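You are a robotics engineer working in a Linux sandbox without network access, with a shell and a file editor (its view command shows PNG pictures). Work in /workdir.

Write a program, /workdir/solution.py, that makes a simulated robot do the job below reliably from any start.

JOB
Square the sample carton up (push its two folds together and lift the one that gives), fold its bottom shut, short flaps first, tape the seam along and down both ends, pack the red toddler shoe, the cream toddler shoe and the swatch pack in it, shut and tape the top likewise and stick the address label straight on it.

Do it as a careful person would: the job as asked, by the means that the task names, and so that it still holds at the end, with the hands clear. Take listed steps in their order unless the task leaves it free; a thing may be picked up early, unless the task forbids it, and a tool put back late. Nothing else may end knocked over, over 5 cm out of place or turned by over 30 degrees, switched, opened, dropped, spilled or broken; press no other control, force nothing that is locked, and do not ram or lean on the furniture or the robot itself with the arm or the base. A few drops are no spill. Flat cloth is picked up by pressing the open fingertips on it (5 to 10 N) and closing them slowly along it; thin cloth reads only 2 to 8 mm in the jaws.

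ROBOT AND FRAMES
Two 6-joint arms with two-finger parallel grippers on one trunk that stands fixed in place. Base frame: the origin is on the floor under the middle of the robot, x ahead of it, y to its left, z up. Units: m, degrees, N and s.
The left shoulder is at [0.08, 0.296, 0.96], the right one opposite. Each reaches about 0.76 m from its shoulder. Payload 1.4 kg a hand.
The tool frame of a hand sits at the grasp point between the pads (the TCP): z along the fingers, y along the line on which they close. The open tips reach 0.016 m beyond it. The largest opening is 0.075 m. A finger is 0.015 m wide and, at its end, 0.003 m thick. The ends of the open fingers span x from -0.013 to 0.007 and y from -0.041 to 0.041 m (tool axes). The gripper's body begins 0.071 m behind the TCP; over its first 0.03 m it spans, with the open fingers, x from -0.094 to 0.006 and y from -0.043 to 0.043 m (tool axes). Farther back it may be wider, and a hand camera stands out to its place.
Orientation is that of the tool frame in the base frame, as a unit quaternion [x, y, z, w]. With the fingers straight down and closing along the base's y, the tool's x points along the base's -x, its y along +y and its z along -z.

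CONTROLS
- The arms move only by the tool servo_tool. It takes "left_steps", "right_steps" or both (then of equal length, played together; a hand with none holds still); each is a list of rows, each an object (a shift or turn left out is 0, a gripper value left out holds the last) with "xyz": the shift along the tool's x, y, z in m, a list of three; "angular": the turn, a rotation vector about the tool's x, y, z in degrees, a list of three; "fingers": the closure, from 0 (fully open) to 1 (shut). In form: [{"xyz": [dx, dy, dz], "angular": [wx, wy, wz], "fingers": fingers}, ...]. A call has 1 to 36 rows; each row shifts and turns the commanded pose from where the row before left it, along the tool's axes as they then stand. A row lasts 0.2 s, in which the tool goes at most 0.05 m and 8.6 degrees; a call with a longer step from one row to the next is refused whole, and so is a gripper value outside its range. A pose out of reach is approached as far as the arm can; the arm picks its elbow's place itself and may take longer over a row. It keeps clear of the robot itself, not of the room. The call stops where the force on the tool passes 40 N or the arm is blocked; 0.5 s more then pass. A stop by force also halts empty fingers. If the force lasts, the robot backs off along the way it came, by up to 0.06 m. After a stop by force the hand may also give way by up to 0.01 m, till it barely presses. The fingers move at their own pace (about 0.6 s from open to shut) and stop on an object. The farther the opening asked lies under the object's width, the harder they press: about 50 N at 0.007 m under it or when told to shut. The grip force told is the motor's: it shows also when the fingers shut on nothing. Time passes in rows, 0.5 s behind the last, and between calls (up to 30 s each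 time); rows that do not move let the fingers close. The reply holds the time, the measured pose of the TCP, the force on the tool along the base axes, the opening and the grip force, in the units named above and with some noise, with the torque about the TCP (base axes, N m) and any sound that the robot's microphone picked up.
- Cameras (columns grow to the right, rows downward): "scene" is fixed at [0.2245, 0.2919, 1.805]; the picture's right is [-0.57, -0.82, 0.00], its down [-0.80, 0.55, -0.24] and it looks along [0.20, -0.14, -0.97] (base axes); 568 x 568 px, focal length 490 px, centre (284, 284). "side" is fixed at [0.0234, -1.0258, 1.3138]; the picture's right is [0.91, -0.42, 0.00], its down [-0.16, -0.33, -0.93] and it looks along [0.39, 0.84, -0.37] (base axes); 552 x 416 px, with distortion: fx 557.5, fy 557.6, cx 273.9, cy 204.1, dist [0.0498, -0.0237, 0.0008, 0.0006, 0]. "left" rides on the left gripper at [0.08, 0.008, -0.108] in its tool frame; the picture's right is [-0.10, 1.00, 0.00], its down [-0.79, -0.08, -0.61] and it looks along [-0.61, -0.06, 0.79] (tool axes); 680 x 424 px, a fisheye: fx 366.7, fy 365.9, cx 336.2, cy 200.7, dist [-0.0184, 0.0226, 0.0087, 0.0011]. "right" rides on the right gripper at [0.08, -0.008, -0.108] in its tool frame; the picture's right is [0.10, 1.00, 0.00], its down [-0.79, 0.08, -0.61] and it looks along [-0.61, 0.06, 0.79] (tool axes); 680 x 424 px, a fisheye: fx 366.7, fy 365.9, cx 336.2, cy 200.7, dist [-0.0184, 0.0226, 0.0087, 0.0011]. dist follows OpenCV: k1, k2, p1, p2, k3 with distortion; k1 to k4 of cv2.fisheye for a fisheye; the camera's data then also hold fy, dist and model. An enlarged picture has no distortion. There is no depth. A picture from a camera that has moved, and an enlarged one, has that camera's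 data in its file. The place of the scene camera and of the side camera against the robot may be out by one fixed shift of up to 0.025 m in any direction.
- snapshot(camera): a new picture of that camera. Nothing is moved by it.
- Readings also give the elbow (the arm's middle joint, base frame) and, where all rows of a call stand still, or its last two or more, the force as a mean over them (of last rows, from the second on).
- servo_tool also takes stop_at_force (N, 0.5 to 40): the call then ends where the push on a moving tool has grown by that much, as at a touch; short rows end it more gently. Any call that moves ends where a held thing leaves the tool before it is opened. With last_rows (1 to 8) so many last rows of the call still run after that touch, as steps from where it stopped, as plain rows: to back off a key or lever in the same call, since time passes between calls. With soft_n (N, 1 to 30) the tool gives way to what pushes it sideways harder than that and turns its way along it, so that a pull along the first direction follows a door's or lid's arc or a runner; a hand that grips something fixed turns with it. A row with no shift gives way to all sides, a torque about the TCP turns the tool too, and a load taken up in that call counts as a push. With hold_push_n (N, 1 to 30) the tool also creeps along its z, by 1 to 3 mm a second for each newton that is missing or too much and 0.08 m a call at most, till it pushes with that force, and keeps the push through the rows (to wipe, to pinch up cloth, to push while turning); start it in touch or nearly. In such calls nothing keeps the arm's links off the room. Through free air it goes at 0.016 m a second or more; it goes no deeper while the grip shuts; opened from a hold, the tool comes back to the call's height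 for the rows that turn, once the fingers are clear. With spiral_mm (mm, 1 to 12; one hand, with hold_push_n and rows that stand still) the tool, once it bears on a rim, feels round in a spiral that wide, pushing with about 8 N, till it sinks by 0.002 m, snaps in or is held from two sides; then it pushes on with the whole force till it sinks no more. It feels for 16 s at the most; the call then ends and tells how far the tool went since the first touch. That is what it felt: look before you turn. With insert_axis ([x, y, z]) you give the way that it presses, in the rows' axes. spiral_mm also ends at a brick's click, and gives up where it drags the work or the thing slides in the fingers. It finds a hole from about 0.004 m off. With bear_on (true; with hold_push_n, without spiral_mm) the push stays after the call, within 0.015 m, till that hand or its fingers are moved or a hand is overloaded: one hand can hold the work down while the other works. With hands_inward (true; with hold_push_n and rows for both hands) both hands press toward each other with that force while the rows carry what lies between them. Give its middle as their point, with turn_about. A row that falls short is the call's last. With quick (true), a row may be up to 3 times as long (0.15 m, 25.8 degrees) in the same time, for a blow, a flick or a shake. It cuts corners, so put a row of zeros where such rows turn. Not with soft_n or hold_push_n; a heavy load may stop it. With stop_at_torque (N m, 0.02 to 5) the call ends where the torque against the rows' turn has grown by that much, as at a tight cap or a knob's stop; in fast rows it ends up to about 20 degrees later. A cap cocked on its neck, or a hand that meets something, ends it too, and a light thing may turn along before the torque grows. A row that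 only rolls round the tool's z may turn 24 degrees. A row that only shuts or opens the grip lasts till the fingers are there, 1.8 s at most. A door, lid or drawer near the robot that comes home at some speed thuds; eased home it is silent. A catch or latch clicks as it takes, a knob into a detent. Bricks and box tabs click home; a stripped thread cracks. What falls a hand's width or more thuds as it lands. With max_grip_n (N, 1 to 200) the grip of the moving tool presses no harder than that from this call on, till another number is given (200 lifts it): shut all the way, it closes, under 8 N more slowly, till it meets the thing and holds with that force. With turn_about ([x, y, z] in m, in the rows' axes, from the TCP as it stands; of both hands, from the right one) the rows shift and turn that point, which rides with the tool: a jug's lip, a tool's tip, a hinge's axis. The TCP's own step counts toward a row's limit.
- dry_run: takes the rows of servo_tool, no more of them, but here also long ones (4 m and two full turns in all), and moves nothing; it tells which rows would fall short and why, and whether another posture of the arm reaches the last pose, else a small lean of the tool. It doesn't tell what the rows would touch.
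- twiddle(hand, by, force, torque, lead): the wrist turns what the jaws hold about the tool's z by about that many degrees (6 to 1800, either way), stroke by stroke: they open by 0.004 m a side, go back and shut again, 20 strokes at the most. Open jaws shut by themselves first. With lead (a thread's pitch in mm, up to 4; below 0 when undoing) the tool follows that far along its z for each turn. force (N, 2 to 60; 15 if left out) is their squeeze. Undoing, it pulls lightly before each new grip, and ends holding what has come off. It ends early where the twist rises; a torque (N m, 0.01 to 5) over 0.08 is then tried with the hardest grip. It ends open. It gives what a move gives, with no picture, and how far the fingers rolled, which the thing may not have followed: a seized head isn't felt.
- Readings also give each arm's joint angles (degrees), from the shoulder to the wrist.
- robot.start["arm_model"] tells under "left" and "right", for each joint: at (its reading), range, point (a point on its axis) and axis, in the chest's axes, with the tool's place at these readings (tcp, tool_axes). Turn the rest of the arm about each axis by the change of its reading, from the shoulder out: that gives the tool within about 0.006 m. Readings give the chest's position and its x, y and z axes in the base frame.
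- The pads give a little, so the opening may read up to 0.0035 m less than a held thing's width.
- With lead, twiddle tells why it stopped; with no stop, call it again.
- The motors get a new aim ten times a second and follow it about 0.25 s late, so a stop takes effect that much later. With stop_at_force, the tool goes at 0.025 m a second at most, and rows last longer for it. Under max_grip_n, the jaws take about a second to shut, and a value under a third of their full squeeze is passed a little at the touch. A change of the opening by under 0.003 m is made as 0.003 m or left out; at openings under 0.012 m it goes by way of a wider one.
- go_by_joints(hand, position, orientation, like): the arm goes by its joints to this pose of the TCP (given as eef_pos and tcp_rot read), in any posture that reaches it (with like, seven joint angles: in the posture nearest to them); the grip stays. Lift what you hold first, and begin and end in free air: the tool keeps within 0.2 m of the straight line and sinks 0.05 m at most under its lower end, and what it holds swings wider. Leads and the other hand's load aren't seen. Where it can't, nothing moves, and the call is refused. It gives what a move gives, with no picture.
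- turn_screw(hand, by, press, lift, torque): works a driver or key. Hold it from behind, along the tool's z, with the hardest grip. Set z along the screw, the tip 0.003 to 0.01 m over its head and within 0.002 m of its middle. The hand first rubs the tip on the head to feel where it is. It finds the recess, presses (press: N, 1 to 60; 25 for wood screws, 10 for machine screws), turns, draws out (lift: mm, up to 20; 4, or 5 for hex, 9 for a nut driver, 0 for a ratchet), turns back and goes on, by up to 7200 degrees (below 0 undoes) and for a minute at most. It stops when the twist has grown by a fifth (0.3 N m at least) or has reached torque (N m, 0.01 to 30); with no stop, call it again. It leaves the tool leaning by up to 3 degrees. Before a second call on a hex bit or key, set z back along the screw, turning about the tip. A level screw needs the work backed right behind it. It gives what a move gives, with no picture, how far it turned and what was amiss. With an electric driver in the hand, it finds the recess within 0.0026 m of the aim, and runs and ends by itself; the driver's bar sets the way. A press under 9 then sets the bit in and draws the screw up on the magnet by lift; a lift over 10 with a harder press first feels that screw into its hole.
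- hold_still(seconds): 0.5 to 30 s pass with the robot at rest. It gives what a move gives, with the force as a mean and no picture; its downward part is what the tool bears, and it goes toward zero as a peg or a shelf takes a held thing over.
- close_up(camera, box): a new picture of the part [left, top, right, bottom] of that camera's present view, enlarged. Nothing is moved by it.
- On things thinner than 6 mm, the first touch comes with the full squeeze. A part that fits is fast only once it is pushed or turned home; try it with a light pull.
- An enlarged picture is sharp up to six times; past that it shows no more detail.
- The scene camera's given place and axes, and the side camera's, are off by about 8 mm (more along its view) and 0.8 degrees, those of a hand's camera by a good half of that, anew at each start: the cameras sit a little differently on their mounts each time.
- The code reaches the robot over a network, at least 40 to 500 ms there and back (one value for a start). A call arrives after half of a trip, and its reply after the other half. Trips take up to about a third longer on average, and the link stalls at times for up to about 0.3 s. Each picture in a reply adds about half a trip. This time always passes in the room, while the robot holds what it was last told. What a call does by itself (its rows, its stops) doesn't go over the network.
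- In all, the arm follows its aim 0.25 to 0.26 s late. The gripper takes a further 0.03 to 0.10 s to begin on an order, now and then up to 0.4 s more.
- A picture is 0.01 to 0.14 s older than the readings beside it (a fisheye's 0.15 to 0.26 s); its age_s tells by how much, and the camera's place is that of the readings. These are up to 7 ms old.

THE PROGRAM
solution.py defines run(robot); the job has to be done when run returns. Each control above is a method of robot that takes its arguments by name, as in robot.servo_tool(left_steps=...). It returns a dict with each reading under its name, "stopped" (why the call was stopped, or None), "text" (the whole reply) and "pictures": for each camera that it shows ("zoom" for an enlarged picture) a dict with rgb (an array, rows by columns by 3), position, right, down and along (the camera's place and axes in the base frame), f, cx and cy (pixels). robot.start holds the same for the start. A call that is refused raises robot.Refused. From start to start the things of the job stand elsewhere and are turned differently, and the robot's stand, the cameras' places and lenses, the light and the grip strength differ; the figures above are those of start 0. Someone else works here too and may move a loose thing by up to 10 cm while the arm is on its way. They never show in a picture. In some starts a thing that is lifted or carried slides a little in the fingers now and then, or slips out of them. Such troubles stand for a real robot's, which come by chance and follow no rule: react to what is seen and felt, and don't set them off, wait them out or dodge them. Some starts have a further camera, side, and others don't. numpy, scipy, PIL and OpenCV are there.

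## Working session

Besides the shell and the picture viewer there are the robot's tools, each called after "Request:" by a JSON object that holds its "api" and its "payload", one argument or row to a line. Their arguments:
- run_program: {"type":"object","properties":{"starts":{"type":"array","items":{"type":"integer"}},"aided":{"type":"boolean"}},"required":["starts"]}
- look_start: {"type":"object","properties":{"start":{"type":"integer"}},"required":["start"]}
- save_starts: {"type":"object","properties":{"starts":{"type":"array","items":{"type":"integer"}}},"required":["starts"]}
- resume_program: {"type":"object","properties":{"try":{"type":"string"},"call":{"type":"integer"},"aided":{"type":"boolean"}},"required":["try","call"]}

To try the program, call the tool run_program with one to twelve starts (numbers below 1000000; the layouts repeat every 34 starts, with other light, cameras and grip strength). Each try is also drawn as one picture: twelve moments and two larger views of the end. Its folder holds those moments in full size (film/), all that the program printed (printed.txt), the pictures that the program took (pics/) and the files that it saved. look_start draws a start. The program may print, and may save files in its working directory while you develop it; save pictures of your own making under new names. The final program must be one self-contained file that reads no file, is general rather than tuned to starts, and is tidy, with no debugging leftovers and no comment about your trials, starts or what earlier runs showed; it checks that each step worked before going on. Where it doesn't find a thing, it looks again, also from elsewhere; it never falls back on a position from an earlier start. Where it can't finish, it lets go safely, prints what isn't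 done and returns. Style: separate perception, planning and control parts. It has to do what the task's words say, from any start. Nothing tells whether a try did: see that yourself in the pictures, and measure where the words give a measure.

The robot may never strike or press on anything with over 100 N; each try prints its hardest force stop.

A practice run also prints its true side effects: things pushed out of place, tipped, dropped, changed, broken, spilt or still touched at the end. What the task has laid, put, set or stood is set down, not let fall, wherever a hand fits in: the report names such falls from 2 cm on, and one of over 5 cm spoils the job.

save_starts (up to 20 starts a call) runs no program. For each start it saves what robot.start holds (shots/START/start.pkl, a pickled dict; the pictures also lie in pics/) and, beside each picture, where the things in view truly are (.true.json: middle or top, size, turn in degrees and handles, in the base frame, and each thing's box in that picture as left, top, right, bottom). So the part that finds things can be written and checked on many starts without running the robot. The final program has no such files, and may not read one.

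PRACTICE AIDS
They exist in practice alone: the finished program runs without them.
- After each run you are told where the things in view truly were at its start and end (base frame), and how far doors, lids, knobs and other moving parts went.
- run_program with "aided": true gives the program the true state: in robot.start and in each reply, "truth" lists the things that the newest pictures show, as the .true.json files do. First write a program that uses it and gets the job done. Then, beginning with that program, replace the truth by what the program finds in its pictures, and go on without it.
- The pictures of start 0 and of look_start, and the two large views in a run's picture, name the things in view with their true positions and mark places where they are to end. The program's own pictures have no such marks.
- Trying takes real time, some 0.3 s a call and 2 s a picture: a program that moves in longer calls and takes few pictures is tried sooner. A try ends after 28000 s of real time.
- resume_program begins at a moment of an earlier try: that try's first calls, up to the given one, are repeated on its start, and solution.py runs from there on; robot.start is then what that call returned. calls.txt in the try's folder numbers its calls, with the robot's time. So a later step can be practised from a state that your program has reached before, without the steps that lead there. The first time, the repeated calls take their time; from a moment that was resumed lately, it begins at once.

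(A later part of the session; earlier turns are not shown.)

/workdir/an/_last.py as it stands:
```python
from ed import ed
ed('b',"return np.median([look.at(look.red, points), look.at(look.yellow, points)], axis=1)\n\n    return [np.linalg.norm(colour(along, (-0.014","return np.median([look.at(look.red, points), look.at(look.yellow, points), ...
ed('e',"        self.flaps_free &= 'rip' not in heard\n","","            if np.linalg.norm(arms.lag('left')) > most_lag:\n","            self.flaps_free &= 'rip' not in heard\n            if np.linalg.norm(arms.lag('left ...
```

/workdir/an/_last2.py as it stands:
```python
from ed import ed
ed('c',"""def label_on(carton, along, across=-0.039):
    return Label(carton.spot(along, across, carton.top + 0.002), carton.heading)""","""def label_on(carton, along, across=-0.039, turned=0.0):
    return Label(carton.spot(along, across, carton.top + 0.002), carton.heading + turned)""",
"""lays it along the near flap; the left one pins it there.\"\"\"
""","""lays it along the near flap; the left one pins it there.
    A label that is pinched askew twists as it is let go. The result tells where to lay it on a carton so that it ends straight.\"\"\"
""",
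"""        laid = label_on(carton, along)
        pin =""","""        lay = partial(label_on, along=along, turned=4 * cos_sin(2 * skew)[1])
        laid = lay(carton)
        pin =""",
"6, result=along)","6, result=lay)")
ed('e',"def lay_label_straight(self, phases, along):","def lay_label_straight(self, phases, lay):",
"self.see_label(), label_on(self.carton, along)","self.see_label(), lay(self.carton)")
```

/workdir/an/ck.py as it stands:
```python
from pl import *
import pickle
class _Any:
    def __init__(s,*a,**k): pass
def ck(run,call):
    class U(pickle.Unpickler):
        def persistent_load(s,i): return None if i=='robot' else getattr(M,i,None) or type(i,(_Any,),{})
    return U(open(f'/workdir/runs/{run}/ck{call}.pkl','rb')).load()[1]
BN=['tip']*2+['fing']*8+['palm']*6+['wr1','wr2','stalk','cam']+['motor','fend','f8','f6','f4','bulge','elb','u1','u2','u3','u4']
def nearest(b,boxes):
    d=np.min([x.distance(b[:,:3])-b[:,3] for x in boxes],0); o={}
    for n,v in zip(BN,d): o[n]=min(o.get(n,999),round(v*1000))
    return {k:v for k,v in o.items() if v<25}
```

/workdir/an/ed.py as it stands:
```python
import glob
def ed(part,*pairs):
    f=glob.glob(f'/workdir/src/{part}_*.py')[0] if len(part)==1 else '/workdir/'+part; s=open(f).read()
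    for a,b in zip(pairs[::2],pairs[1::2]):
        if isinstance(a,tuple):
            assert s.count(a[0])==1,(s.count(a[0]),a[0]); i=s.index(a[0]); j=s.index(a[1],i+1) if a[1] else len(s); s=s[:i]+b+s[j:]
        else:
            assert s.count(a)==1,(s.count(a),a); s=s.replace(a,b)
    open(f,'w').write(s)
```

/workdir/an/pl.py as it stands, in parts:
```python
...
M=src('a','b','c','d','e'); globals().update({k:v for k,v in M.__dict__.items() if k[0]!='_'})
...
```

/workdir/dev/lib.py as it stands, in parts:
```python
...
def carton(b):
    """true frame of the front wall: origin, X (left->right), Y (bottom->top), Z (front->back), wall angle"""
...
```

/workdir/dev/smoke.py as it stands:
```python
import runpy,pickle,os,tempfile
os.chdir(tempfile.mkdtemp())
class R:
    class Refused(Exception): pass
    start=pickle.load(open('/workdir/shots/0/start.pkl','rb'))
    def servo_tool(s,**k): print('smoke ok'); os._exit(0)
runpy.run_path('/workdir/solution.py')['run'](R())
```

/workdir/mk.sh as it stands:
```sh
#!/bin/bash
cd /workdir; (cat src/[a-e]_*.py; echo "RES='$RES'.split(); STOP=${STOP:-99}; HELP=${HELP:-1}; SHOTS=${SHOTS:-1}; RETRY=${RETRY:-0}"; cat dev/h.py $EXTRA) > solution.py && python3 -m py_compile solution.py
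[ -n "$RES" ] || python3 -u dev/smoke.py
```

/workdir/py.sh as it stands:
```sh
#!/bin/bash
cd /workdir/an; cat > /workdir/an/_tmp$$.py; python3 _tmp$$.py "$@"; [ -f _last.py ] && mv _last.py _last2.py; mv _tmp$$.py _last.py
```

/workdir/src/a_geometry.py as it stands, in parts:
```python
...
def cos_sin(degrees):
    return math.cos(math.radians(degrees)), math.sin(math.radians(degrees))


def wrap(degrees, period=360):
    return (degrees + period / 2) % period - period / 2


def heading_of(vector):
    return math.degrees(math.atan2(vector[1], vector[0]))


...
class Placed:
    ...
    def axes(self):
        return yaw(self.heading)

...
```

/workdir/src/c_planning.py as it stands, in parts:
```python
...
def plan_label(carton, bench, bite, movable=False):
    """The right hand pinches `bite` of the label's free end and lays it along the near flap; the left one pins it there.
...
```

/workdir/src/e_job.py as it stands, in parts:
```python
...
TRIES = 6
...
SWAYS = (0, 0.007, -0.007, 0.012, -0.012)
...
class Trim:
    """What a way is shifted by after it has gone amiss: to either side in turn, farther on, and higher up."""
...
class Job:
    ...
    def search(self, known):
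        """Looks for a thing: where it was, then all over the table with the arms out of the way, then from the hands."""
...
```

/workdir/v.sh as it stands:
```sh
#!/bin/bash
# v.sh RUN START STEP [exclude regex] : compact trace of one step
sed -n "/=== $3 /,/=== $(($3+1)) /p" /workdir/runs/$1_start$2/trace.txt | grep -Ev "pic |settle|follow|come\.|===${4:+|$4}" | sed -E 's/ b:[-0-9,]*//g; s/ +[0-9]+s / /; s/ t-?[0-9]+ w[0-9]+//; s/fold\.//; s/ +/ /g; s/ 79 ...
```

```bash
cd /workdir; for d in runs/06[2-9]_* runs/07*; do [ -f $d/trace.txt ] && grep -q 'label over' $d/trace.txt && echo ${d#runs/} $(grep 'label over' $d/trace.txt | sed -E 's/.*label over (\[[^]]*\]) z(-?[0-9]+) t([0-9]+) dh (\S+) true dh (\S+).*/z\2 \4\/\5 |/' | head -n -1); done; grep '=== 15' runs/075_start137/trace.txt; ls an/
```

```text
062_start100 SEE label over [4 -11 z1 t0 NONE
062_start101 SEE label over [6 6 z0 t-2 NONE
062_start102 SEE label over [8 -7 z1 t0 NONE
062_start103 SEE label over [6 -9 z-3 t-1 NONE
062_start78 SEE label over [8 -11 z-2 t-4 NONE
062_start85 SEE label over [12 -20 z-1 t-2 NONE
062_start88 SEE label over [-4 -18 z-1 t2 NONE
062_start97 SEE label over [7 -18 z-3 t1 NONE
064_start104 SEE label over [-17 -42 z9 t5 [411 -109] -115.7 err [-6 -10] -0.7 SEE label over [-20 -43 z8 t3 [411 -106] -119.1 err [-7 -10] -0.1
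064_start105 SEE label over [-4 -36 z9 t6 [322 -128] -107.8 err [2 -1] -0.8 SEE label over [-3 -37 z10 t13 [321 -130] -109.4 err [2 -2] -0.4
064_start107 SEE label over [-6 -52 z9 t6 [429 -95] -103.8 err [2 -5] 0.2
064_start108 SEE label over [-6 -35 z9 t2 [325 -180] -75.9 err [-3 0] -0.9 SEE label over [3 -31 z9 t2 [331 -188] -73.2 err [-3 0] -1.2
064_start111 SEE label over [-12 -34 z10 t10 [360 -130] -118.9 err [-12 -7] -0.9 SEE label over [-11 -32 z11 t12 [362 -132] -123.6 err [-11 -7] 0.4
064_start112 SEE label over [-9 -50 z10 t9 [364 -144] -119.4 err [5 -7] 0.6 SEE label over [-9 -47 z10 t8 [366 -145] -125.7 err [5 -6] 1.3
064_start89 SEE label over [2 -40 z9 t4 [385 -90] -111.4 err [-1 -3] -0.4
064_start98 SEE label over [0 -44 z7 t2 [443 -128] -62.0 err [-4 -2] 1.0 SEE label over [-3 -38 z8 t4 [448 -122] -64.1 err [-4 -1] 0.9
064_start99 SEE label over [-10 -26 z10 t6 [374 -122] -121.4 err [-8 -5] 0.6
068_start114 SEE label over [5 -49 z9 t5 [399 -93] -113.1 err [2 -1] 0.9 SEE label over [2 -51 z8 t1 [398 -90] -114.8 err [1 -1] 1.2
068_start116 SEE label over [-3 -53 z10 t7 [431 -88] -112.9 err [11 -1] 1.1 SEE label over [-3 -51 z9 t5 [432 -89] -117.8 err [10 -1] 0.2
068_start117 SEE label over [-6 -35 z7 t0 [401 -97] -129.7 err [-3 -1] -0.7 SEE label over [-7 -27 z7 t0 [409 -100] -123.8 err [-3 -1] -0.8
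068_start120 SEE label over [7 -46 z9 t5 [397 -141] -110.0 err [7 -4] -0.0 SEE label over [-2 -50 z8 t3 [395 -131] -112.4 err [6 -4] -0.4
068_start121 SEE label over [-10 -28 z10 t4 [397 -99] -125.6 err [-2 -3] 1.4 SEE label over [-5 -40 z9 t2 [384 -96] -123.8 err [-2 -3] 0.2
068_start122 SEE label over [-3 -50 z9 t0 [445 -124] -63.5 err [10 -3] -0.5 SEE label over [-7 -48 z9 t0 [445 -118] -66.7 err [9 -2] 0.3
072_start124 z16 4.2/4.5 | z17 1.0/0.5 | z1 -5.1/-4.5 |
072_start125 z16 2.3/0.3 | z17 -0.0/-1.7 | z1 -2.8/-2.7 |
072_start126 z-29 None/-56.8 | z13 2.4/1.3 | z13 -0.3/-0.7 | z1 -0.9/-0.7 |
072_start127 z15 0.8/1.3 | z1 -1.5/-1.6 |
072_start128 z15 0.1/1.3 | z15 -0.2/1.3 | z1 0.8/1.7 |
072_start129 z18 2.2/3.6 | z17 0.1/1.6 | z0 -3.7/-3.4 |
072_start130 z12 -2.9/-5.2 | z25 None/-3.9 | z0 -1.5/-1.1 |
072_start133 z15 4.0/0.6 | z15 0.9/-2.1 | z0 -2.6/-2.4 |
075_start136 z19 4.2/4.0 | z19 1.2/2.0 | z1 -0.7/0.1 |
075_start137 z16 3.1/6.1 | z15 3.0/6.1 | z1 4.8/6.1 |
075_start138 z18 3.8/4.5 | z18 1.1/3.5 | z1 2.3/2.5 |
075_start139 z14 8.6/7.5 | z13 1.7/-0.5 | z0 0.0/-0.1 |
075_start140 z14 -0.3/-1.2 | z14 -1.0/-0.3 | z15 -0.4/-0.2 | z1 -0.1/-0.2 |
075_start142 z14 3.9/4.0 | z15 1.4/1.0 | z1 1.0/1.0 |
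075_start143 z13 -0.8/-0.4 | z1 0.0/0.1 |
075_start144 z13 8.6/5.9 | z12 2.1/-1.1 | z0 -1.2/-1.4 |
075_start145 z16 1.2/-0.8 | z1 -0.3/-0.7 |
075_start146 z13 6.4/8.1 | z14 4.8/5.1 | z14 2.8/2.1 | z1 -0.3/0.1 |
=== 15 stick the label on (call 486, real 1547s)
_last.py
_last2.py
am.py
c1.py
c2.py
c3.py
c4.py
c5.py
c6.py
c7.py
cal.py
cal2.py
cal3.py
cal4.py
cf.py
ck.py
cs.py
drift.py
drops.sh
ed.py
ends.pkl
ends.py
ends2.py
fake.py
far.py
fetch.py
fl.py
ge.py
gr.py
gt.py
gt2.py
guns.pkl
l2.py
lab.py
lay.py
layouts.json
legs.py
lint.py
log.py
looks.py
mkgun.py
mklay.py
mkshoe.py
ov.py
p1.py
p2.py
p3.py
p4.py
p5.py
p6.py
pl.py
pp.py
q1.py
q2.py
q3.py
q4.py
q5.py
q6.py
roll.py
s1.py
s2.py
s3.py
s4.py
s5.py
s6.py
see.py
shoe.npy
show.py
slips.py
sq.py
stops.py
strips.npy
strips.py
th.py
things.pkl
tp.pkl
tp.py
up.py
views.pkl
why.py
```

```bash
cd /workdir; ./py.sh <<'E'
from ck import *
import re
for run in ['075_start%d'%s for s in (136,137,138,139,140,142,143,144,145,146)]+['072_start%d'%s for s in (124,125,126,127,128,129,130,133)]:
    t=open(f'/workdir/runs/{run}/trace.txt').read()
    c=int(re.search(r'=== 16 .*call (\d+)',t)[1]); j=ck(run,c)
    s=M.plan_label(j.carton,j.bench,0.011); w=s.result(j.carton)
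    a=s.phases['lay']['right'][-1]; way=a.axes[:,2]; skew=M.wrap(M.heading_of(way)-M.heading_of(-w.along))
    T=[float(x) for x in re.findall(r'true dh (\S+)',t)]
    print(run,'skew %.0f ff %.1f'%(skew,w.heading-j.carton.heading),'twist %.1f'%(T[-1]-T[-3]),'heading %.0f'%j.carton.heading, 'y up',a.axes[2,1].round(1))
E
grep -A14 'LIFT' runs/075_start137/trace.txt | tail -18 | cut -c1-150
```

```text
075_start136 skew 14 ff 1.9 twist -2.0 heading -105 y up 0.9
075_start137 skew 15 ff 2.0 twist 0.0 heading -124 y up 0.9
075_start138 skew 13 ff 1.8 twist -1.0 heading -115 y up 0.9
075_start139 skew 13 ff 1.7 twist 0.4 heading -123 y up 0.9
075_start140 skew 13 ff 1.7 twist 0.0 heading -102 y up 0.9
075_start142 skew 10 ff 1.3 twist 0.0 heading -124 y up 0.9
075_start143 skew 0 ff 0.0 twist 0.5 heading -112 y up 0.9
075_start144 skew 9 ff 1.2 twist -0.3 heading -121 y up 0.9
075_start145 skew -88 ff -0.2 twist 0.0 heading -88 y up 0.9
075_start146 skew 22 ff 2.8 twist -2.0 heading -116 y up 0.9
072_start124 skew 24 ff 2.9 twist -5.1 heading -112 y up 0.7
072_start125 skew 11 ff 1.4 twist -1.0 heading -113 y up 0.9
072_start126 skew 14 ff 1.8 twist 0.0 heading -117 y up 0.9
072_start127 skew 12 ff 1.6 twist -2.9 heading -125 y up 0.8
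072_start128 skew 10 ff 1.3 twist 0.4 heading -114 y up 0.9
072_start129 skew 24 ff 3.0 twist -5.0 heading -118 y up 0.9
072_start130 skew -4 ff -0.6 twist 2.8 heading -106 y up 0.9
072_start133 skew 0 ff 0.0 twist -0.3 heading -116 y up 0.9
469 1281s lay_strip                l[8 -4 14]f8 c[381 -170 792] h55 t89 w88 b:89,-,90,90 t:90,90,90,90 H[-56 18 10] 
470 1283s lay_strip                l[6 -2 1]f8 c[381 -170 792] h55 t89 w88 b:89,-,90,90 t:90,90,90,90 H[-56 20 10] rip
--
496 1344s lift.take2.stick_label.LIFT r[0 2 -1] c[389 -166 792] h55 t89 w88 b:89,-,90,90 t:90,-,90,90 H[-7 -17 53] y-81 t35 
497 1352s follow.travel.come       r[3 1 6] c[388 -166 792] h55 t89 w88 b:89,-,90,90 t:90,90,90,90 H[-7 -13 58] y-28 t38 
498 1353s settle.come.stick_label  r[-1 2 2] c[388 -166 792] h55 t89 w88 b:89,-,90,90 t:90,90,90,90 H[-6 -12 59] y-28 t37 
499 1354s settle.come.stick_label  r[0 0 2] c[388 -166 792] h55 t89 w88 b:89,-,90,90 t:90,90,90,90 H[-6 -12 58] y-28 t37 
   pic 500 close_up scene
501 1358s lay_label_straight.LAY   r[-2 -1 -2] c[388 -166 792] h55 t89 w88 b:89,89,90,90 t:90,90,90,90 H[-6 14 56] y-28 t13 
   pic 502 close_up scene
   SEE label over [0 -40] z16 t13 dh 3.1 true dh 6.1 [373 -152] -120.4 err [8 -5] -2.4  
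503 1361s lay_label_straight       r[1 0 0] c[388 -166 792] h55 t89 w88 b:89,-,90,90 t:90,90,90,90 H[-4 -13 60] y-28 t36 
504 1364s lay_label_straight.LAY   r[2 -2 0] c[388 -166 792] h55 t89 w88 b:89,89,90,90 t:90,90,90,90 H[-5 15 56] y-28 t12 
   pic 505 close_up scene
   SEE label over [2 -53] z15 t11 dh 3.0 true dh 6.1 [361 -146] -120.6 err [8 -5] -2.6  
506 1366s stick_label.TOUCH        r[1 -3 -8]f1 c[388 -166 792] h55 t89 w88 b:89,89,90,90 t:90,90,90,90 H[-4 18 55] y-28 t6 
508 1378s follow.travel.come       l[0 -1 0] c[388 -166 792] h55 t89 w88 b:89,-,90,90 t:90,90,90,90 H[-5 18 56] y-28 t6 
509 1380s come.stick_label         l[2 -3 3] c[388 -166 792] h55 t89 w88 b:89,89,90,- t:89,89,90,90 H[-5 18 56] y-28 t6 
```

```bash
cd /workdir; ./py.sh <<'E'
from ed import ed
ed('c',"turned=4 * cos_sin(2 * skew)[1])","turned=np.clip(9 * cos_sin(2 * skew)[1] ** 3, -5, 5))")
ed('e',"TRIES = 6","TRIES = 8",
"SWAYS = (0, 0.007, -0.007, 0.012, -0.012)\n","ROLLER_SWAYS, GRASP_SWAYS = (0, 0.007, -0.007, 0.012, -0.012), (0, 0, 0.009, -0.009, 0.017, -0.017)\n",
"    sways: int = 0\n","    offsets: tuple\n    sways: int = 0\n",
"return SWAYS[self.sways % len(SWAYS)]","return self.offsets[self.sways % len(self.offsets)]",
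"self.label_bite = Trim(), Trim(), 0.011","self.label_bite = Trim(ROLLER_SWAYS), Trim(GRASP_SWAYS), 0.011",
"None, Trim()","None, Trim(GRASP_SWAYS)",
"""        except Missed:
            trim.farther = min(trim.farther + 0.006, 0.012)
            raise
        except Stubbed:
            trim.sways += 1
            raise
""","""        except (Missed, Stubbed) as mishap:
            trim.farther = min(trim.farther + 0.006 * isinstance(mishap, Missed), 0.012)
            trim.sways += 1
            raise
""",
"abs(seen.heading - wanted.heading) < 2 and","abs(seen.heading - wanted.heading) < 1.5 and")
E
grep '=== 8' runs/075_start135/trace.txt; grep '=== 14' runs/075_start141/trace.txt; sed -n 120,200p dev/h.py
```

```text
=== 8 pack the swatch pack (call 233, real 736s)
=== 14 tape the top (call 399, real 1224s)
    Job.ready = ready2
    fr = G['find_route']
    def fr2(*a):
        t0 = _time.process_time(); w = fr(*a)
        if w[1] > .002: _p('   ROUTE', a[0], 'fails by %.3f %.1fs' % (w[1], _time.process_time() - t0))
        return w
    G['find_route'] = fr2
    solve = Calibration.solve
    def solve2(self):
        a = solve(self); c = _true_carton(r.T, r.fresh); _p('   CAL %.2f' % a, _mm(self.scene_error[0]), {h: (o.round(1), _mm(s)) for h, (o, s) in self.arm_error.items()}, c and _mm((self.flat.centre - c[1])[:2])); return a
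    Calibration.solve = solve2
_CLASSES = {n: c for n, c in list(globals().items()) if isinstance(c, type) and c.__module__ == __name__}
def _blank_job():
    G = globals(); A, E = Arms, Eyes; G['Arms'] = G['Eyes'] = lambda r: None
    j = Job(None); G['Arms'], G['Eyes'] = A, E; return j
def run(robot):
    global _logf
    _logf = open('trace.txt', 'w'); r = _Rec(robot, int(RES[1]) if RES else 0); first = 0
    class P(_pk.Pickler):
        def persistent_id(s, o): return 'robot' if o is r else o.__name__ if isinstance(o, type) and _CLASSES.get(o.__name__) is o else None
    class U(_pk.Unpickler):
        def persistent_load(s, i): return r if i == 'robot' else _CLASSES[i]
    if RES: first, job, r.T = U(open(f'/workdir/runs/{RES[0]}/ck{RES[1]}.pkl', 'rb')).load()
    else: job = Job(r)
    for k in ('carton', 'station'):
        c = getattr(job, k)
        if isinstance(c, Carton) and len(c.upper) == 2: setattr(job, k, replace(c, upper=c.upper + c.upper[1:], lower=c.lower + c.lower[1:]))
    for k, v in vars(Job(r) if not RES else _blank_job()).items(): vars(job).setdefault(k, v)
    globals()['TRIES'] = TRIES if RETRY else 1; globals()['print'] = _print2; _hook(r, job); t0 = _time.time()
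    for i, (name, step) in list(enumerate(job.steps()))[first:STOP]:
        job.arms.reading = {k: v for k, v in job.arms.reading.items() if k != 'pictures'}; job.eyes.scene.rgb = job.eyes.scene.rgb[..., :0]
        P(open(f'ck{r.calls}.pkl', 'wb')).dump((i, job, r.T)); _p(f'=== {i} {name} (call {r.calls}, real {_time.time() - t0:.0f}s)')
        try: step()
        except Exception as e:
            _p(_tb.format_exc()[-900:] if not isinstance(e, Trouble) else 'TROUBLE %s' % e); print('FAILED', i, name, repr(e)[:200]); r.snapshot(camera='scene'); return
    print('done', r.time)
```

```bash
cd /workdir; python3 - <<'E'
p='dev/h.py'; s=open(p).read()
s=s.replace("    globals()['TRIES'] = TRIES if RETRY","    vars(job.roller_trim).setdefault('offsets', ROLLER_SWAYS); vars(job.grasp_trim).setdefault('offsets', GRASP_SWAYS)\n    globals()['TRIES'] = TRIES if RETRY")
open(p,'w').write(s)
E
RES="075_start135 233" STOP=9 HELP=0 SHOTS=1 RETRY=1 ./mk.sh; echo built
```

```text
built
```

Request:
{"api": "resume_program", "payload": {
  "try": "075_start135",
  "call": 233,
  "aided": true
}}

```text
start 135: the program ran to its end; ended at 792 s after 55 calls; force stops 0; side effects: none; picture: runs/076_start135/film.png
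truly, at the start (base frame, m): toddler shoe middle [0.411, 0.279, 0.762], turned -3.0 degrees; sample carton inside top [0.409, -0.027, 0.828], turned -95.0 degrees; toddler shoe middle [0.394, 0.431, 0.763], turned 3.0 degrees; swatch pack middle [0.647, 0.357, 0.752], turned 126.0 degrees; address label middle [0.384, -0.416, 0.815], turned -95.0 degrees; label feeder middle [0.41, -0.418, 0.777], turned -95.0 degrees; red tape gun middle [0.484, 0.156, 0.769], turned 5.0 degrees; sample carton left bottom flap middle [0.367, 0.012, 0.749], turned to 0.0 degrees (shut 90.0, open 0.0); sample carton right bottom flap middle [0.345, -0.227, 0.745], turned to -0.0 degrees (shut 90.0, open 0.0); sample carton front bottom flap middle [0.36, -0.022, 0.742], turned to 0.0 degrees (shut 90.0, open 0.0); sample carton left wall middle [0.456, 0.004, 0.749], turned to 2.0 degrees (shut 90.0, open 0.0); sample carton back bottom flap middle [0.345, -0.192, 0.752], turned to 0.0 degrees (shut 90.0, open 0.0); sample carton back wall middle [0.438, -0.2, 0.752], turned to 178.0 degrees (shut 90.0, open 0.0); sample carton left top flap middle [0.546, -0.004, 0.749], turned to 0.0 degrees (shut 90.0, open 0.0); sample carton back top flap middle [0.532, -0.208, 0.752], turned to 0.0 degrees (shut 90.0, open 0.0); sample carton front top flap middle [0.547, -0.039, 0.742], turned to 0.0 degrees (shut 90.0, open 0.0)
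truly, at the end (base frame, m): sample carton middle [0.312, -0.094, 0.792], turned 90.0 degrees; toddler shoe middle [0.411, 0.279, 0.762], turned -3.0 degrees; sample carton inside top [0.399, -0.094, 0.748], turned 90.0 degrees; toddler shoe middle [0.394, 0.431, 0.763], turned 3.0 degrees; swatch pack middle [0.401, -0.17, 0.761], turned 90.0 degrees; address label middle [0.384, -0.416, 0.815], turned -95.0 degrees; label feeder middle [0.41, -0.418, 0.777], turned -95.0 degrees; sample carton left top flap middle [0.399, -0.216, 0.882], turned to -1.5 degrees (shut 90.0, open 0.0); cream jar middle [0.252, -0.801, 0.763], turned -95.0 degrees; sample carton left wall middle [0.399, -0.214, 0.792], turned to 88.9 degrees (shut 90.0, open 0.0); sample carton front top flap middle [0.313, -0.094, 0.886], turned to 1.2 degrees (shut 90.0, open 0.0); buffing brush middle [0.325, -0.843, 0.761], turned -91.0 degrees
truly, parts that move: sample carton left bottom flap turns from 90 (shut) to 0 (open) degrees: 0 at the start, 0 to 148.3 on the way, 91.1 at the end; sample carton right bottom flap turns from 90 (shut) to 0 (open) degrees: -0 at the start, -0 to 165.3 on the way, 97.1 at the end; sample carton front bottom flap turns from 90 (shut) to 0 (open) degrees: 0 at the start, 0 to 90.5 on the way, 90.4 at the end; sample carton left wall turns from 90 (shut) to 0 (open) degrees: 2 at the start, 2 to 135 on the way, 88.9 at the end; sample carton back bottom flap turns from 90 (shut) to 0 (open) degrees: 0 at the start, -6.3 to 90.7 on the way, 90.4 at the end; sample carton back wall turns from 90 (shut) to 0 (open) degrees: 178 at the start, 45 to 178 on the way, 91.1 at the end; sample carton left top flap turns from 90 (shut) to 0 (open) degrees: 0 at the start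, -1.5 to 0 on the way, -1.5 at the end; sample carton back top flap turns from 90 (shut) to 0 (open) degrees: 0 at the start, -1.7 to 1.2 on the way, -0.6 at the end
Trying again: the fingers missed the swatch pack.
done 791.2
```

```bash
cd /workdir; W=170 ./v.sh 076 135 8 "xxx" | head -40; grep "pic.*left" runs/076_start135/trace.txt
```

```text
 SEE swatch pack [629 353] 126.2 err [-18 -4] 0.2 BAD
240 handle.SQUEEZE l[0 3 -5]f7 r[1 -4 0]f7 c[433 -121] h85 t:0,-,1,0 
241 handle.WORK l[-1 5 -2]f7 r[0 -2 -1]f7 c[399 -88] h89 
242 handle.EASE l[4 -4 6] r[-2 1 -2] c[398 -86] h89 
243 handle.GO l[0 -2 2] r[-3 0 1] 
 SEE carton 0.2s [382 -87] -89.9 err [-16 -1] 0.8 BAD
 PLAN strain 0.04
250 grasp.GRASP l[-1 -2 1] t:-,0,-,- 
252 grip left 0.000 -> 0.0000 ('swatch pack', True, 'in tool', '[21 89 21]', 'at', '[698 424 752]', 128.0, 0)
254 grip left 0.075 -> 0.0748 ('swatch pack', True, 'in tool', '[21 89 21]', 'at', '[698 424 752]', 128.0, 0)
255 release l[-2 -1 9] 
!! Trying again: the fingers missed the swatch pack.
256 draw_back.let_go l[-1 1 1] r[0 -4 0] 
 SEE carton 0.1s [383 -87] -90.1 
 SEE swatch pack [680 419] 128.1 err [-18 -5] 0.1 BAD
 PLAN strain 0.20
266 grasp.GRASP l[2 -3 -7] t:-,-,-,- 
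270 grip left 0.000 -> 0.0484 ('swatch pack', True, 'in tool', '[-9 6 24]', 'at', '[691 416 753]', 127.0, 1)
272 lift.pack.LIFT l[6 4 21] H[-12 6 27] y127 t4 
276 pack l[2 -2 18] c[398 -87] h89 t:0,0,1,0 H[0 13 24] y90 t14 
277 pack l[-4 2 -15] H[0 14 23] y89 t11 
278 pack l[0 -1 -3] H[1 14 22] y90 t12 
279 pack l[1 1 -1] H[0 15 22] y89 t12 
280 pack l[1 0 -1] H[2 15 23] y90 t12 
281 pack l[-3 2 -10] c[399 -91] h89 t:-1,0,1,0 H[2 15 22] y90 t11 
282 pack.SET l[-2 3 -16] c[399 -92] h89 H[1 16 21] y90 t11 
284 grip left 0.059 -> 0.0589 ('swatch pack', True, 'in tool', '[-5 19 11]', 'at', '[401 -170 760]', 90.0, 0)
285 pack.GO l[-2 8 -1] t:-1,-,1,0 
 SEE carton 0.7s NONE 
 SEE carton 0.1s [383 -94] -89.3 err [-16 -2] 0.6 BAD
!! done 791.2
   pic 251 snapshot left
   pic 269 snapshot left
   pic 273 snapshot left
   pic 283 snapshot left
```

```bash
cd /workdir; cat dev/x_half.py; EXTRA=dev/x_half.py STOP=3 HELP=0 SHOTS=0 RETRY=1 ./mk.sh; grep -l "126" runs/073*/printed.txt; grep -h "N" runs/073*/printed.txt | head
```

```text
_w0 = Arms.work; _once = []
def _w1(self, paths, step=0.012, swing=5):
    f = _sys._getframe(2)
    if not _once and f.f_code.co_name == 'square' and f.f_locals.get('name') == 'yield':
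        _once.append(1); raise Trouble('sabotage')
    return _w0(self, paths, step, swing)
Arms.work = _w1
smoke ok
runs/073_start131/printed.txt
Trying again: stopped in row 6 (right hand): the force on the tool passed its limit at 126 N (the readings are from after the stop); the commanded pose is now the measured one.
Trying again: stopped in row 18 (right hand): the force on the tool passed its limit at 44 N (the readings are from after the stop); the commanded pose is now the measured one.
```

Request:
{"api": "run_program", "payload": {
  "starts": [131,144],
  "aided": true
}}

```text
start 131: the program ran to its end; ended at 717 s after 292 calls; force stops 0; side effects: none; picture: runs/077_start131/film.png
truly, at the start (base frame, m): sample carton middle [0.423, -0.052, 0.742], turned -77.0 degrees; toddler shoe middle [0.294, 0.316, 0.762], turned 15.0 degrees; sample carton inside top [0.379, -0.062, 0.828], turned -77.0 degrees; toddler shoe middle [0.334, 0.434, 0.763], turned 160.0 degrees; swatch pack middle [0.483, 0.403, 0.752], turned -76.0 degrees; address label middle [0.475, -0.404, 0.815], turned -73.0 degrees; sample carton front bottom flap middle [0.331, -0.072, 0.742], turned to 0.0 degrees (shut 90.0, open 0.0); sample carton left bottom flap middle [0.327, -0.037, 0.749], turned to 0.0 degrees (shut 90.0, open 0.0); red tape gun middle [0.417, 0.173, 0.769], turned 12.0 degrees; sample carton left wall middle [0.415, -0.018, 0.749], turned to 2.0 degrees (shut 90.0, open 0.0); sample carton back bottom flap middle [0.368, -0.238, 0.752], turned to 0.0 degrees (shut 90.0, open 0.0); sample carton back wall middle [0.46, -0.218, 0.752], turned to 178.0 degrees (shut 90.0, open 0.0); sample carton right bottom flap middle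 [0.38, -0.272, 0.745], turned to -0.0 degrees (shut 90.0, open 0.0); sample carton left top flap middle [0.503, 0.002, 0.749], turned to 0.0 degrees (shut 90.0, open 0.0); sample carton front top flap middle [0.514, -0.031, 0.742], turned to 0.0 degrees (shut 90.0, open 0.0); sample carton back top flap middle [0.552, -0.197, 0.752], turned to 0.0 degrees (shut 90.0, open 0.0)
truly, at the end (base frame, m): sample carton middle [0.307, -0.108, 0.876], turned -80.0 degrees; toddler shoe middle [0.294, 0.316, 0.762], turned 15.0 degrees; sample carton inside top [0.392, -0.092, 0.921], turned -80.0 degrees; toddler shoe middle [0.334, 0.434, 0.763], turned 160.0 degrees; swatch pack middle [0.483, 0.403, 0.752], turned -76.0 degrees; address label middle [0.475, -0.405, 0.815], turned -73.0 degrees; sample carton right bottom flap middle [0.415, -0.218, 0.966], turned to -0.0 degrees (shut 90.0, open 0.0); sample carton right wall middle [0.415, -0.218, 0.876], turned to 85.7 degrees (shut 90.0, open 0.0); label feeder middle [0.5, -0.397, 0.777], turned -73.0 degrees; sample carton front bottom flap middle [0.308, -0.108, 0.97], turned to 0.7 degrees (shut 90.0, open 0.0); cream jar middle [0.331, -0.798, 0.763], turned -86.0 degrees; sample carton right top flap middle [0.415, -0.217, 0.787], turned to 1.0 degrees (shut 90.0, open 0.0)
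truly, parts that move: sample carton front bottom flap turns from 90 (shut) to 0 (open) degrees: 0 at the start, 0 to 2.5 on the way, 0.7 at the end; sample carton left bottom flap turns from 90 (shut) to 0 (open) degrees: 0 at the start, -2.2 to 0 on the way, -0.8 at the end; sample carton left wall turns from 90 (shut) to 0 (open) degrees: 2 at the start, 2 to 135 on the way, 85.7 at the end; sample carton back bottom flap turns from 90 (shut) to 0 (open) degrees: 0 at the start, -18.4 to 2.7 on the way, -3 at the end; sample carton back wall turns from 90 (shut) to 0 (open) degrees: 178 at the start, 45 to 178 on the way, 94.3 at the end; sample carton right bottom flap turns from 90 (shut) to 0 (open) degrees: -0 at the start, -2.2 to -0 on the way, -0 at the end; sample carton left top flap turns from 90 (shut) to 0 (open) degrees: 0 at the start, 0 to 0 on the way, 0 at the end; sample carton front top flap turns from 90 (shut) to 0 (open) degrees: 0 at the start, 0 to 1.9 on the way, 1.9 at the end
Trying again: sabotage.
done 716.3

start 144: the program ran to its end; ended at 314 s after 117 calls; force stops 0; side effects: none; picture: runs/077_start144/film.png
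truly, at the start (base frame, m): toddler shoe middle [0.318, 0.349, 0.762], turned 1.0 degrees; sample carton inside top [0.34, 0.043, 0.828], turned -91.0 degrees; toddler shoe middle [0.535, 0.468, 0.763], turned -95.0 degrees; swatch pack middle [0.447, 0.458, 0.752], turned -164.0 degrees; address label middle [0.345, -0.347, 0.815], turned -91.0 degrees; label feeder middle [0.371, -0.347, 0.777], turned -91.0 degrees; sample carton right bottom flap middle [0.292, -0.161, 0.745], turned to -0.0 degrees (shut 90.0, open 0.0); sample carton right wall middle [0.382, -0.162, 0.745], turned to 2.0 degrees (shut 90.0, open 0.0); sample carton back bottom flap middle [0.289, -0.126, 0.752], turned to 0.0 degrees (shut 90.0, open 0.0); sample carton back wall middle [0.383, -0.127, 0.752], turned to 178.0 degrees (shut 90.0, open 0.0); sample carton right top flap middle [0.472, -0.163, 0.745], turned to -0.0 degrees (shut 90.0, open 0.0); sample carton back top flap middle [0.476, -0.128, 0.752], turned to 0.0 degrees (shut 90.0, open 0.0); cream jar middle [0.244, -0.741, 0.763], turned -91.0 degrees; red tape gun middle [0.4, 0.232, 0.769], turned 9.0 degrees; buffing brush middle [0.321, -0.777, 0.761], turned -87.0 degrees
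truly, at the end (base frame, m): sample carton middle [0.307, -0.105, 0.876], turned -79.0 degrees; toddler shoe middle [0.318, 0.349, 0.762], turned 1.0 degrees; sample carton inside top [0.392, -0.089, 0.921], turned -79.0 degrees; toddler shoe middle [0.535, 0.468, 0.763], turned -95.0 degrees; swatch pack middle [0.447, 0.458, 0.752], turned -164.0 degrees; address label middle [0.345, -0.347, 0.815], turned -91.0 degrees; sample carton back bottom flap middle [0.477, -0.073, 0.97], turned to 1.1 degrees (shut 90.0, open 0.0); sample carton left bottom flap middle [0.368, 0.03, 0.966], turned to -0.0 degrees (shut 90.0, open 0.0); sample carton back wall middle [0.477, -0.073, 0.876], turned to 90.4 degrees (shut 90.0, open 0.0); sample carton front bottom flap middle [0.307, -0.105, 0.97], turned to 0.0 degrees (shut 90.0, open 0.0); sample carton left wall middle [0.368, 0.03, 0.876], turned to 89.6 degrees (shut 90.0, open 0.0); sample carton right bottom flap middle [0.416, -0.209, 0.966], turned to -0.0 degrees (shut 90.0, open 0.0); sample carton right wall middle [0.416, -0.209, 0.876], turned to 89.6 degrees (shut 90.0, open 0.0); sample carton back top flap middle [0.477, -0.073, 0.783], turned to 0.1 degrees (shut 90.0, open 0.0); sample carton left top flap middle [0.368, 0.03, 0.787], turned to -0.0 degrees (shut 90.0, open 0.0); sample carton front top flap middle [0.308, -0.105, 0.783], turned to 1.3 degrees (shut 90.0, open 0.0)
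truly, parts that move: sample carton right bottom flap turns from 90 (shut) to 0 (open) degrees: -0 at the start, -0 to 0.3 on the way, -0 at the end; sample carton right wall turns from 90 (shut) to 0 (open) degrees: 2 at the start, 2 to 135 on the way, 89.6 at the end; sample carton back bottom flap turns from 90 (shut) to 0 (open) degrees: 0 at the start, -3.5 to 1.1 on the way, 1.1 at the end; sample carton back wall turns from 90 (shut) to 0 (open) degrees: 178 at the start, 45 to 178 on the way, 90.4 at the end; sample carton right top flap turns from 90 (shut) to 0 (open) degrees: -0 at the start, -0.2 to -0 on the way, -0.1 at the end; sample carton back top flap turns from 90 (shut) to 0 (open) degrees: 0 at the start, 0 to 0.1 on the way, 0.1 at the end; sample carton left bottom flap turns from 90 (shut) to 0 (open) degrees: 0 at the start, 0 to 0 on the way, -0 at the end; sample carton front bottom flap turns from 90 (shut) to 0 (open) degrees: 0 at the start, 0 to 0.7 on the way, 0 at the end
Trying again: sabotage.
done 312.9
```

```bash
cd /workdir; cp -r src bak/src_c19a; cat src/[a-e]_*.py > solution.py; python3 -m py_compile solution.py; cd an; python3 lint.py
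```

```text
Counter({130: 69, 140: 12, 150: 1}) 2886
```

Request:
{"api": "run_program", "payload": {
  "starts": [147,148,150,151,152,153,154,155,156,157,158,159]
}}

```text
start 147: the program ran to its end; ended at 2100 s after 1030 calls; force stops 0; side effects: none; picture: runs/078_start147/film.png
truly, at the start (base frame, m): toddler shoe middle [0.376, 0.325, 0.762], turned -4.0 degrees; sample carton inside top [0.426, -0.022, 0.828], turned -99.0 degrees; toddler shoe middle [0.399, 0.449, 0.763], turned 105.0 degrees; swatch pack middle [0.597, 0.436, 0.752], turned 135.0 degrees; address label middle [0.497, -0.405, 0.815], turned -115.0 degrees; red tape gun middle [0.468, 0.16, 0.769], turned 14.0 degrees; sample carton left bottom flap middle [0.387, 0.02, 0.749], turned to 0.0 degrees (shut 90.0, open 0.0); label feeder middle [0.521, -0.416, 0.777], turned -115.0 degrees; sample carton right bottom flap middle [0.35, -0.217, 0.745], turned to -0.0 degrees (shut 90.0, open 0.0); sample carton front bottom flap middle [0.378, -0.014, 0.742], turned to 0.0 degrees (shut 90.0, open 0.0); sample carton back bottom flap middle [0.352, -0.182, 0.752], turned to 0.0 degrees (shut 90.0, open 0.0); sample carton right wall middle [0.439, -0.231, 0.745], turned to 2.0 degrees (shut 90.0, open 0.0); sample carton left wall middle [0.476, 0.006, 0.749], turned to 2.0 degrees (shut 90.0, open 0.0); sample carton back wall middle [0.444, -0.196, 0.752], turned to 178.0 degrees (shut 90.0, open 0.0); sample carton right top flap middle [0.528, -0.245, 0.745], turned to -0.0 degrees (shut 90.0, open 0.0); sample carton back top flap middle [0.537, -0.211, 0.752], turned to 0.0 degrees (shut 90.0, open 0.0)
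truly, at the end (base frame, m): sample carton middle [0.343, -0.196, 0.792], turned 69.0 degrees; toddler shoe middle [0.402, -0.18, 0.768], turned 64.0 degrees; sample carton inside top [0.424, -0.227, 0.748], turned 69.0 degrees; toddler shoe middle [0.463, -0.201, 0.768], turned -112.0 degrees; swatch pack middle [0.405, -0.301, 0.76], turned 71.0 degrees; address label middle [0.501, -0.414, 0.832], turned -115.0 degrees; sample carton left wall middle [0.382, -0.34, 0.792], turned to 89.2 degrees (shut 90.0, open 0.0); sample carton left top flap middle [0.397, -0.299, 0.839], turned to 90.0 degrees (shut 90.0, open 0.0); cream jar middle [0.301, -0.808, 0.763], turned -92.0 degrees; sample carton front top flap middle [0.383, -0.211, 0.843], turned to 90.1 degrees (shut 90.0, open 0.0); sample carton left bottom flap middle [0.397, -0.299, 0.745], turned to 89.7 degrees (shut 90.0, open 0.0); label feeder middle [0.521, -0.416, 0.777], turned -115.0 degrees; sample carton back top flap middle [0.466, -0.24, 0.843], turned to 90.3 degrees (shut 90.0, open 0.0)
truly, parts that move: sample carton left bottom flap turns from 90 (shut) to 0 (open) degrees: 0 at the start, 0 to 152.2 on the way, 89.7 at the end; sample carton right bottom flap turns from 90 (shut) to 0 (open) degrees: -0 at the start, -0 to 164.1 on the way, 89.7 at the end; sample carton front bottom flap turns from 90 (shut) to 0 (open) degrees: 0 at the start, 0 to 90.8 on the way, 90 at the end; sample carton back bottom flap turns from 90 (shut) to 0 (open) degrees: 0 at the start, -5.5 to 90.8 on the way, 90 at the end; sample carton right wall turns from 90 (shut) to 0 (open) degrees: 2 at the start, 2 to 135 on the way, 89.2 at the end; sample carton left wall turns from 90 (shut) to 0 (open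) degrees: 2 at the start, 2 to 135 on the way, 89.2 at the end; sample carton back wall turns from 90 (shut) to 0 (open) degrees: 178 at the start, 45 to 178 on the way, 90.8 at the end; sample carton right top flap turns from 90 (shut) to 0 (open) degrees: -0 at the start, -0.3 to 116.1 on the way, 90 at the end
Trying again: the roller has left the carton.
Trying again: the label is nowhere to be seen.
Trying again: the label is nowhere to be seen.
Trying again: the label is nowhere to be seen.
Trying again: the label is nowhere to be seen.
Trying again: the label is nowhere to be seen.
Trying again: the label is nowhere to be seen.
Trying again: the label is nowhere to be seen.
Stopped: the label is nowhere to be seen. Not done: stick the label on, press the label down.

start 148: the program ran to its end; ended at 1417 s after 531 calls; force stops 0; side effects: none; picture: runs/078_start148/film.png
truly, at the start (base frame, m): sample carton middle [0.399, -0.018, 0.742], turned -79.0 degrees; toddler shoe middle [0.435, 0.33, 0.762], turned 5.0 degrees; sample carton inside top [0.356, -0.027, 0.828], turned -79.0 degrees; toddler shoe middle [0.308, 0.409, 0.763], turned 174.0 degrees; swatch pack middle [0.657, 0.311, 0.752], turned 22.0 degrees; address label middle [0.512, -0.409, 0.815], turned -92.0 degrees; red tape gun middle [0.428, 0.179, 0.769], turned 13.0 degrees; sample carton front bottom flap middle [0.307, -0.036, 0.742], turned to 0.0 degrees (shut 90.0, open 0.0); sample carton back bottom flap middle [0.34, -0.203, 0.752], turned to 0.0 degrees (shut 90.0, open 0.0); sample carton left bottom flap middle [0.304, -0.001, 0.749], turned to 0.0 degrees (shut 90.0, open 0.0); sample carton back wall middle [0.432, -0.185, 0.752],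 turned to 178.0 degrees (shut 90.0, open 0.0); sample carton left wall middle [0.393, 0.016, 0.749], turned to 2.0 degrees (shut 90.0, open 0.0); sample carton front top flap middle [0.492, -0.001, 0.742], turned to 0.0 degrees (shut 90.0, open 0.0); sample carton back top flap middle [0.524, -0.167, 0.752], turned to 0.0 degrees (shut 90.0, open 0.0); sample carton left top flap middle [0.481, 0.033, 0.749], turned to 0.0 degrees (shut 90.0, open 0.0); sample carton right top flap middle [0.527, -0.203, 0.745], turned to -0.0 degrees (shut 90.0, open 0.0)
truly, at the end (base frame, m): sample carton middle [0.348, -0.068, 0.792], turned 61.0 degrees; toddler shoe middle [0.415, -0.056, 0.768], turned 57.0 degrees; sample carton inside top [0.424, -0.109, 0.748], turned 61.0 degrees; toddler shoe middle [0.467, -0.095, 0.768], turned -125.0 degrees; swatch pack middle [0.386, -0.181, 0.76], turned -118.0 degrees; address label middle [0.39, -0.086, 0.845], turned -29.0 degrees; cream jar middle [0.333, -0.801, 0.763], turned -87.0 degrees; sample carton left wall middle [0.365, -0.216, 0.792], turned to 89.7 degrees (shut 90.0, open 0.0); sample carton left top flap middle [0.386, -0.178, 0.839], turned to 89.9 degrees (shut 90.0, open 0.0)
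truly, parts that move: sample carton front bottom flap turns from 90 (shut) to 0 (open) degrees: 0 at the start, 0 to 90.8 on the way, 90 at the end; sample carton back bottom flap turns from 90 (shut) to 0 (open) degrees: 0 at the start, -4 to 90.8 on the way, 90 at the end; sample carton left bottom flap turns from 90 (shut) to 0 (open) degrees: 0 at the start, 0 to 152 on the way, 89.7 at the end; sample carton back wall turns from 90 (shut) to 0 (open) degrees: 178 at the start, 45 to 178 on the way, 90.3 at the end; sample carton left wall turns from 90 (shut) to 0 (open) degrees: 2 at the start, 2 to 135 on the way, 89.7 at the end; sample carton front top flap turns from 90 (shut) to 0 (open) degrees: 0 at the start, 0 to 90.3 on the way, 90 at the end; sample carton back top flap turns from 90 (shut) to 0 (open) degrees: 0 at the start, -1.5 to 90.3 on the way, 90.2 at the end; sample carton left top flap turns from 90 (shut) to 0 (open) degrees: 0 at the start, 0 to 115.4 on the way, 89.9 at the end
The carton is packed, taped and labelled.

start 150: the program ran to its end; ended at 1600 s after 603 calls; force stops 0; side effects: none; picture: runs/078_start150/film.png
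truly, at the start (base frame, m): toddler shoe middle [0.439, 0.289, 0.762], turned -5.0 degrees; sample carton inside top [0.427, -0.017, 0.828], turned -97.0 degrees; toddler shoe middle [0.572, 0.35, 0.763], turned 166.0 degrees; swatch pack middle [0.427, 0.465, 0.752], turned 52.0 degrees; address label middle [0.39, -0.406, 0.815], turned -97.0 degrees; label feeder middle [0.415, -0.409, 0.777], turned -97.0 degrees; sample carton right bottom flap middle [0.358, -0.215, 0.745], turned to -0.0 degrees (shut 90.0, open 0.0); sample carton back bottom flap middle [0.358, -0.18, 0.752], turned to 0.0 degrees (shut 90.0, open 0.0); sample carton back wall middle [0.451, -0.191, 0.752], turned to 178.0 degrees (shut 90.0, open 0.0); cream jar middle [0.245, -0.786, 0.763], turned -97.0 degrees; sample carton back top flap middle [0.544, -0.203, 0.752], turned to 0.0 degrees (shut 90.0, open 0.0); buffing brush middle [0.318, -0.83, 0.761], turned -93.0 degrees
truly, at the end (base frame, m): sample carton middle [0.378, -0.096, 0.792], turned 60.0 degrees; toddler shoe middle [0.444, -0.081, 0.768], turned 57.0 degrees; sample carton inside top [0.454, -0.139, 0.748], turned 60.0 degrees; toddler shoe middle [0.5, -0.115, 0.768], turned -120.0 degrees; swatch pack middle [0.421, -0.21, 0.76], turned -117.0 degrees; address label middle [0.419, -0.117, 0.845], turned -31.0 degrees; label feeder middle [0.415, -0.409, 0.777], turned -97.0 degrees; cream jar middle [0.245, -0.786, 0.763], turned -97.0 degrees; sample carton left wall middle [0.395, -0.242, 0.792], turned to 88.1 degrees (shut 90.0, open 0.0); buffing brush middle [0.318, -0.83, 0.761], turned -93.0 degrees; sample carton left top flap middle [0.415, -0.204, 0.839], turned to 90.0 degrees (shut 90.0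, open 0.0); cream jar middle [0.236, -0.865, 0.763], turned -97.0 degrees
truly, parts that move: sample carton right bottom flap turns from 90 (shut) to 0 (open) degrees: -0 at the start, -0 to 168.6 on the way, 89.7 at the end; sample carton back bottom flap turns from 90 (shut) to 0 (open) degrees: 0 at the start, -5.3 to 90.7 on the way, 90 at the end; sample carton back wall turns from 90 (shut) to 0 (open) degrees: 178 at the start, 45 to 178 on the way, 91.9 at the end; sample carton back top flap turns from 90 (shut) to 0 (open) degrees: 0 at the start, -3.8 to 90.3 on the way, 90.2 at the end; sample carton left bottom flap turns from 90 (shut) to 0 (open) degrees: 0 at the start, 0 to 154.2 on the way, 89.7 at the end; sample carton front bottom flap turns from 90 (shut) to 0 (open) degrees: 0 at the start, -0.6 to 90.5 on the way, 90 at the end; sample carton left wall turns from 90 (shut) to 0 (open) degrees: 2 at the start, 2 to 135 on the way, 88.1 at the end; sample carton left top flap turns from 90 (shut) to 0 (open) degrees: 0 at the start, 0 to 115.2 on the way, 90 at the end
Trying again: a flap does not go down.
Trying again: a flap does not go down.
Trying again: a flap does not go down.
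Trying again: a flap does not go down.
The carton is packed, taped and labelled.

start 151: the program ran to its end; ended at 890 s after 342 calls; force stops 0; side effects: none; picture: runs/078_start151/film.png
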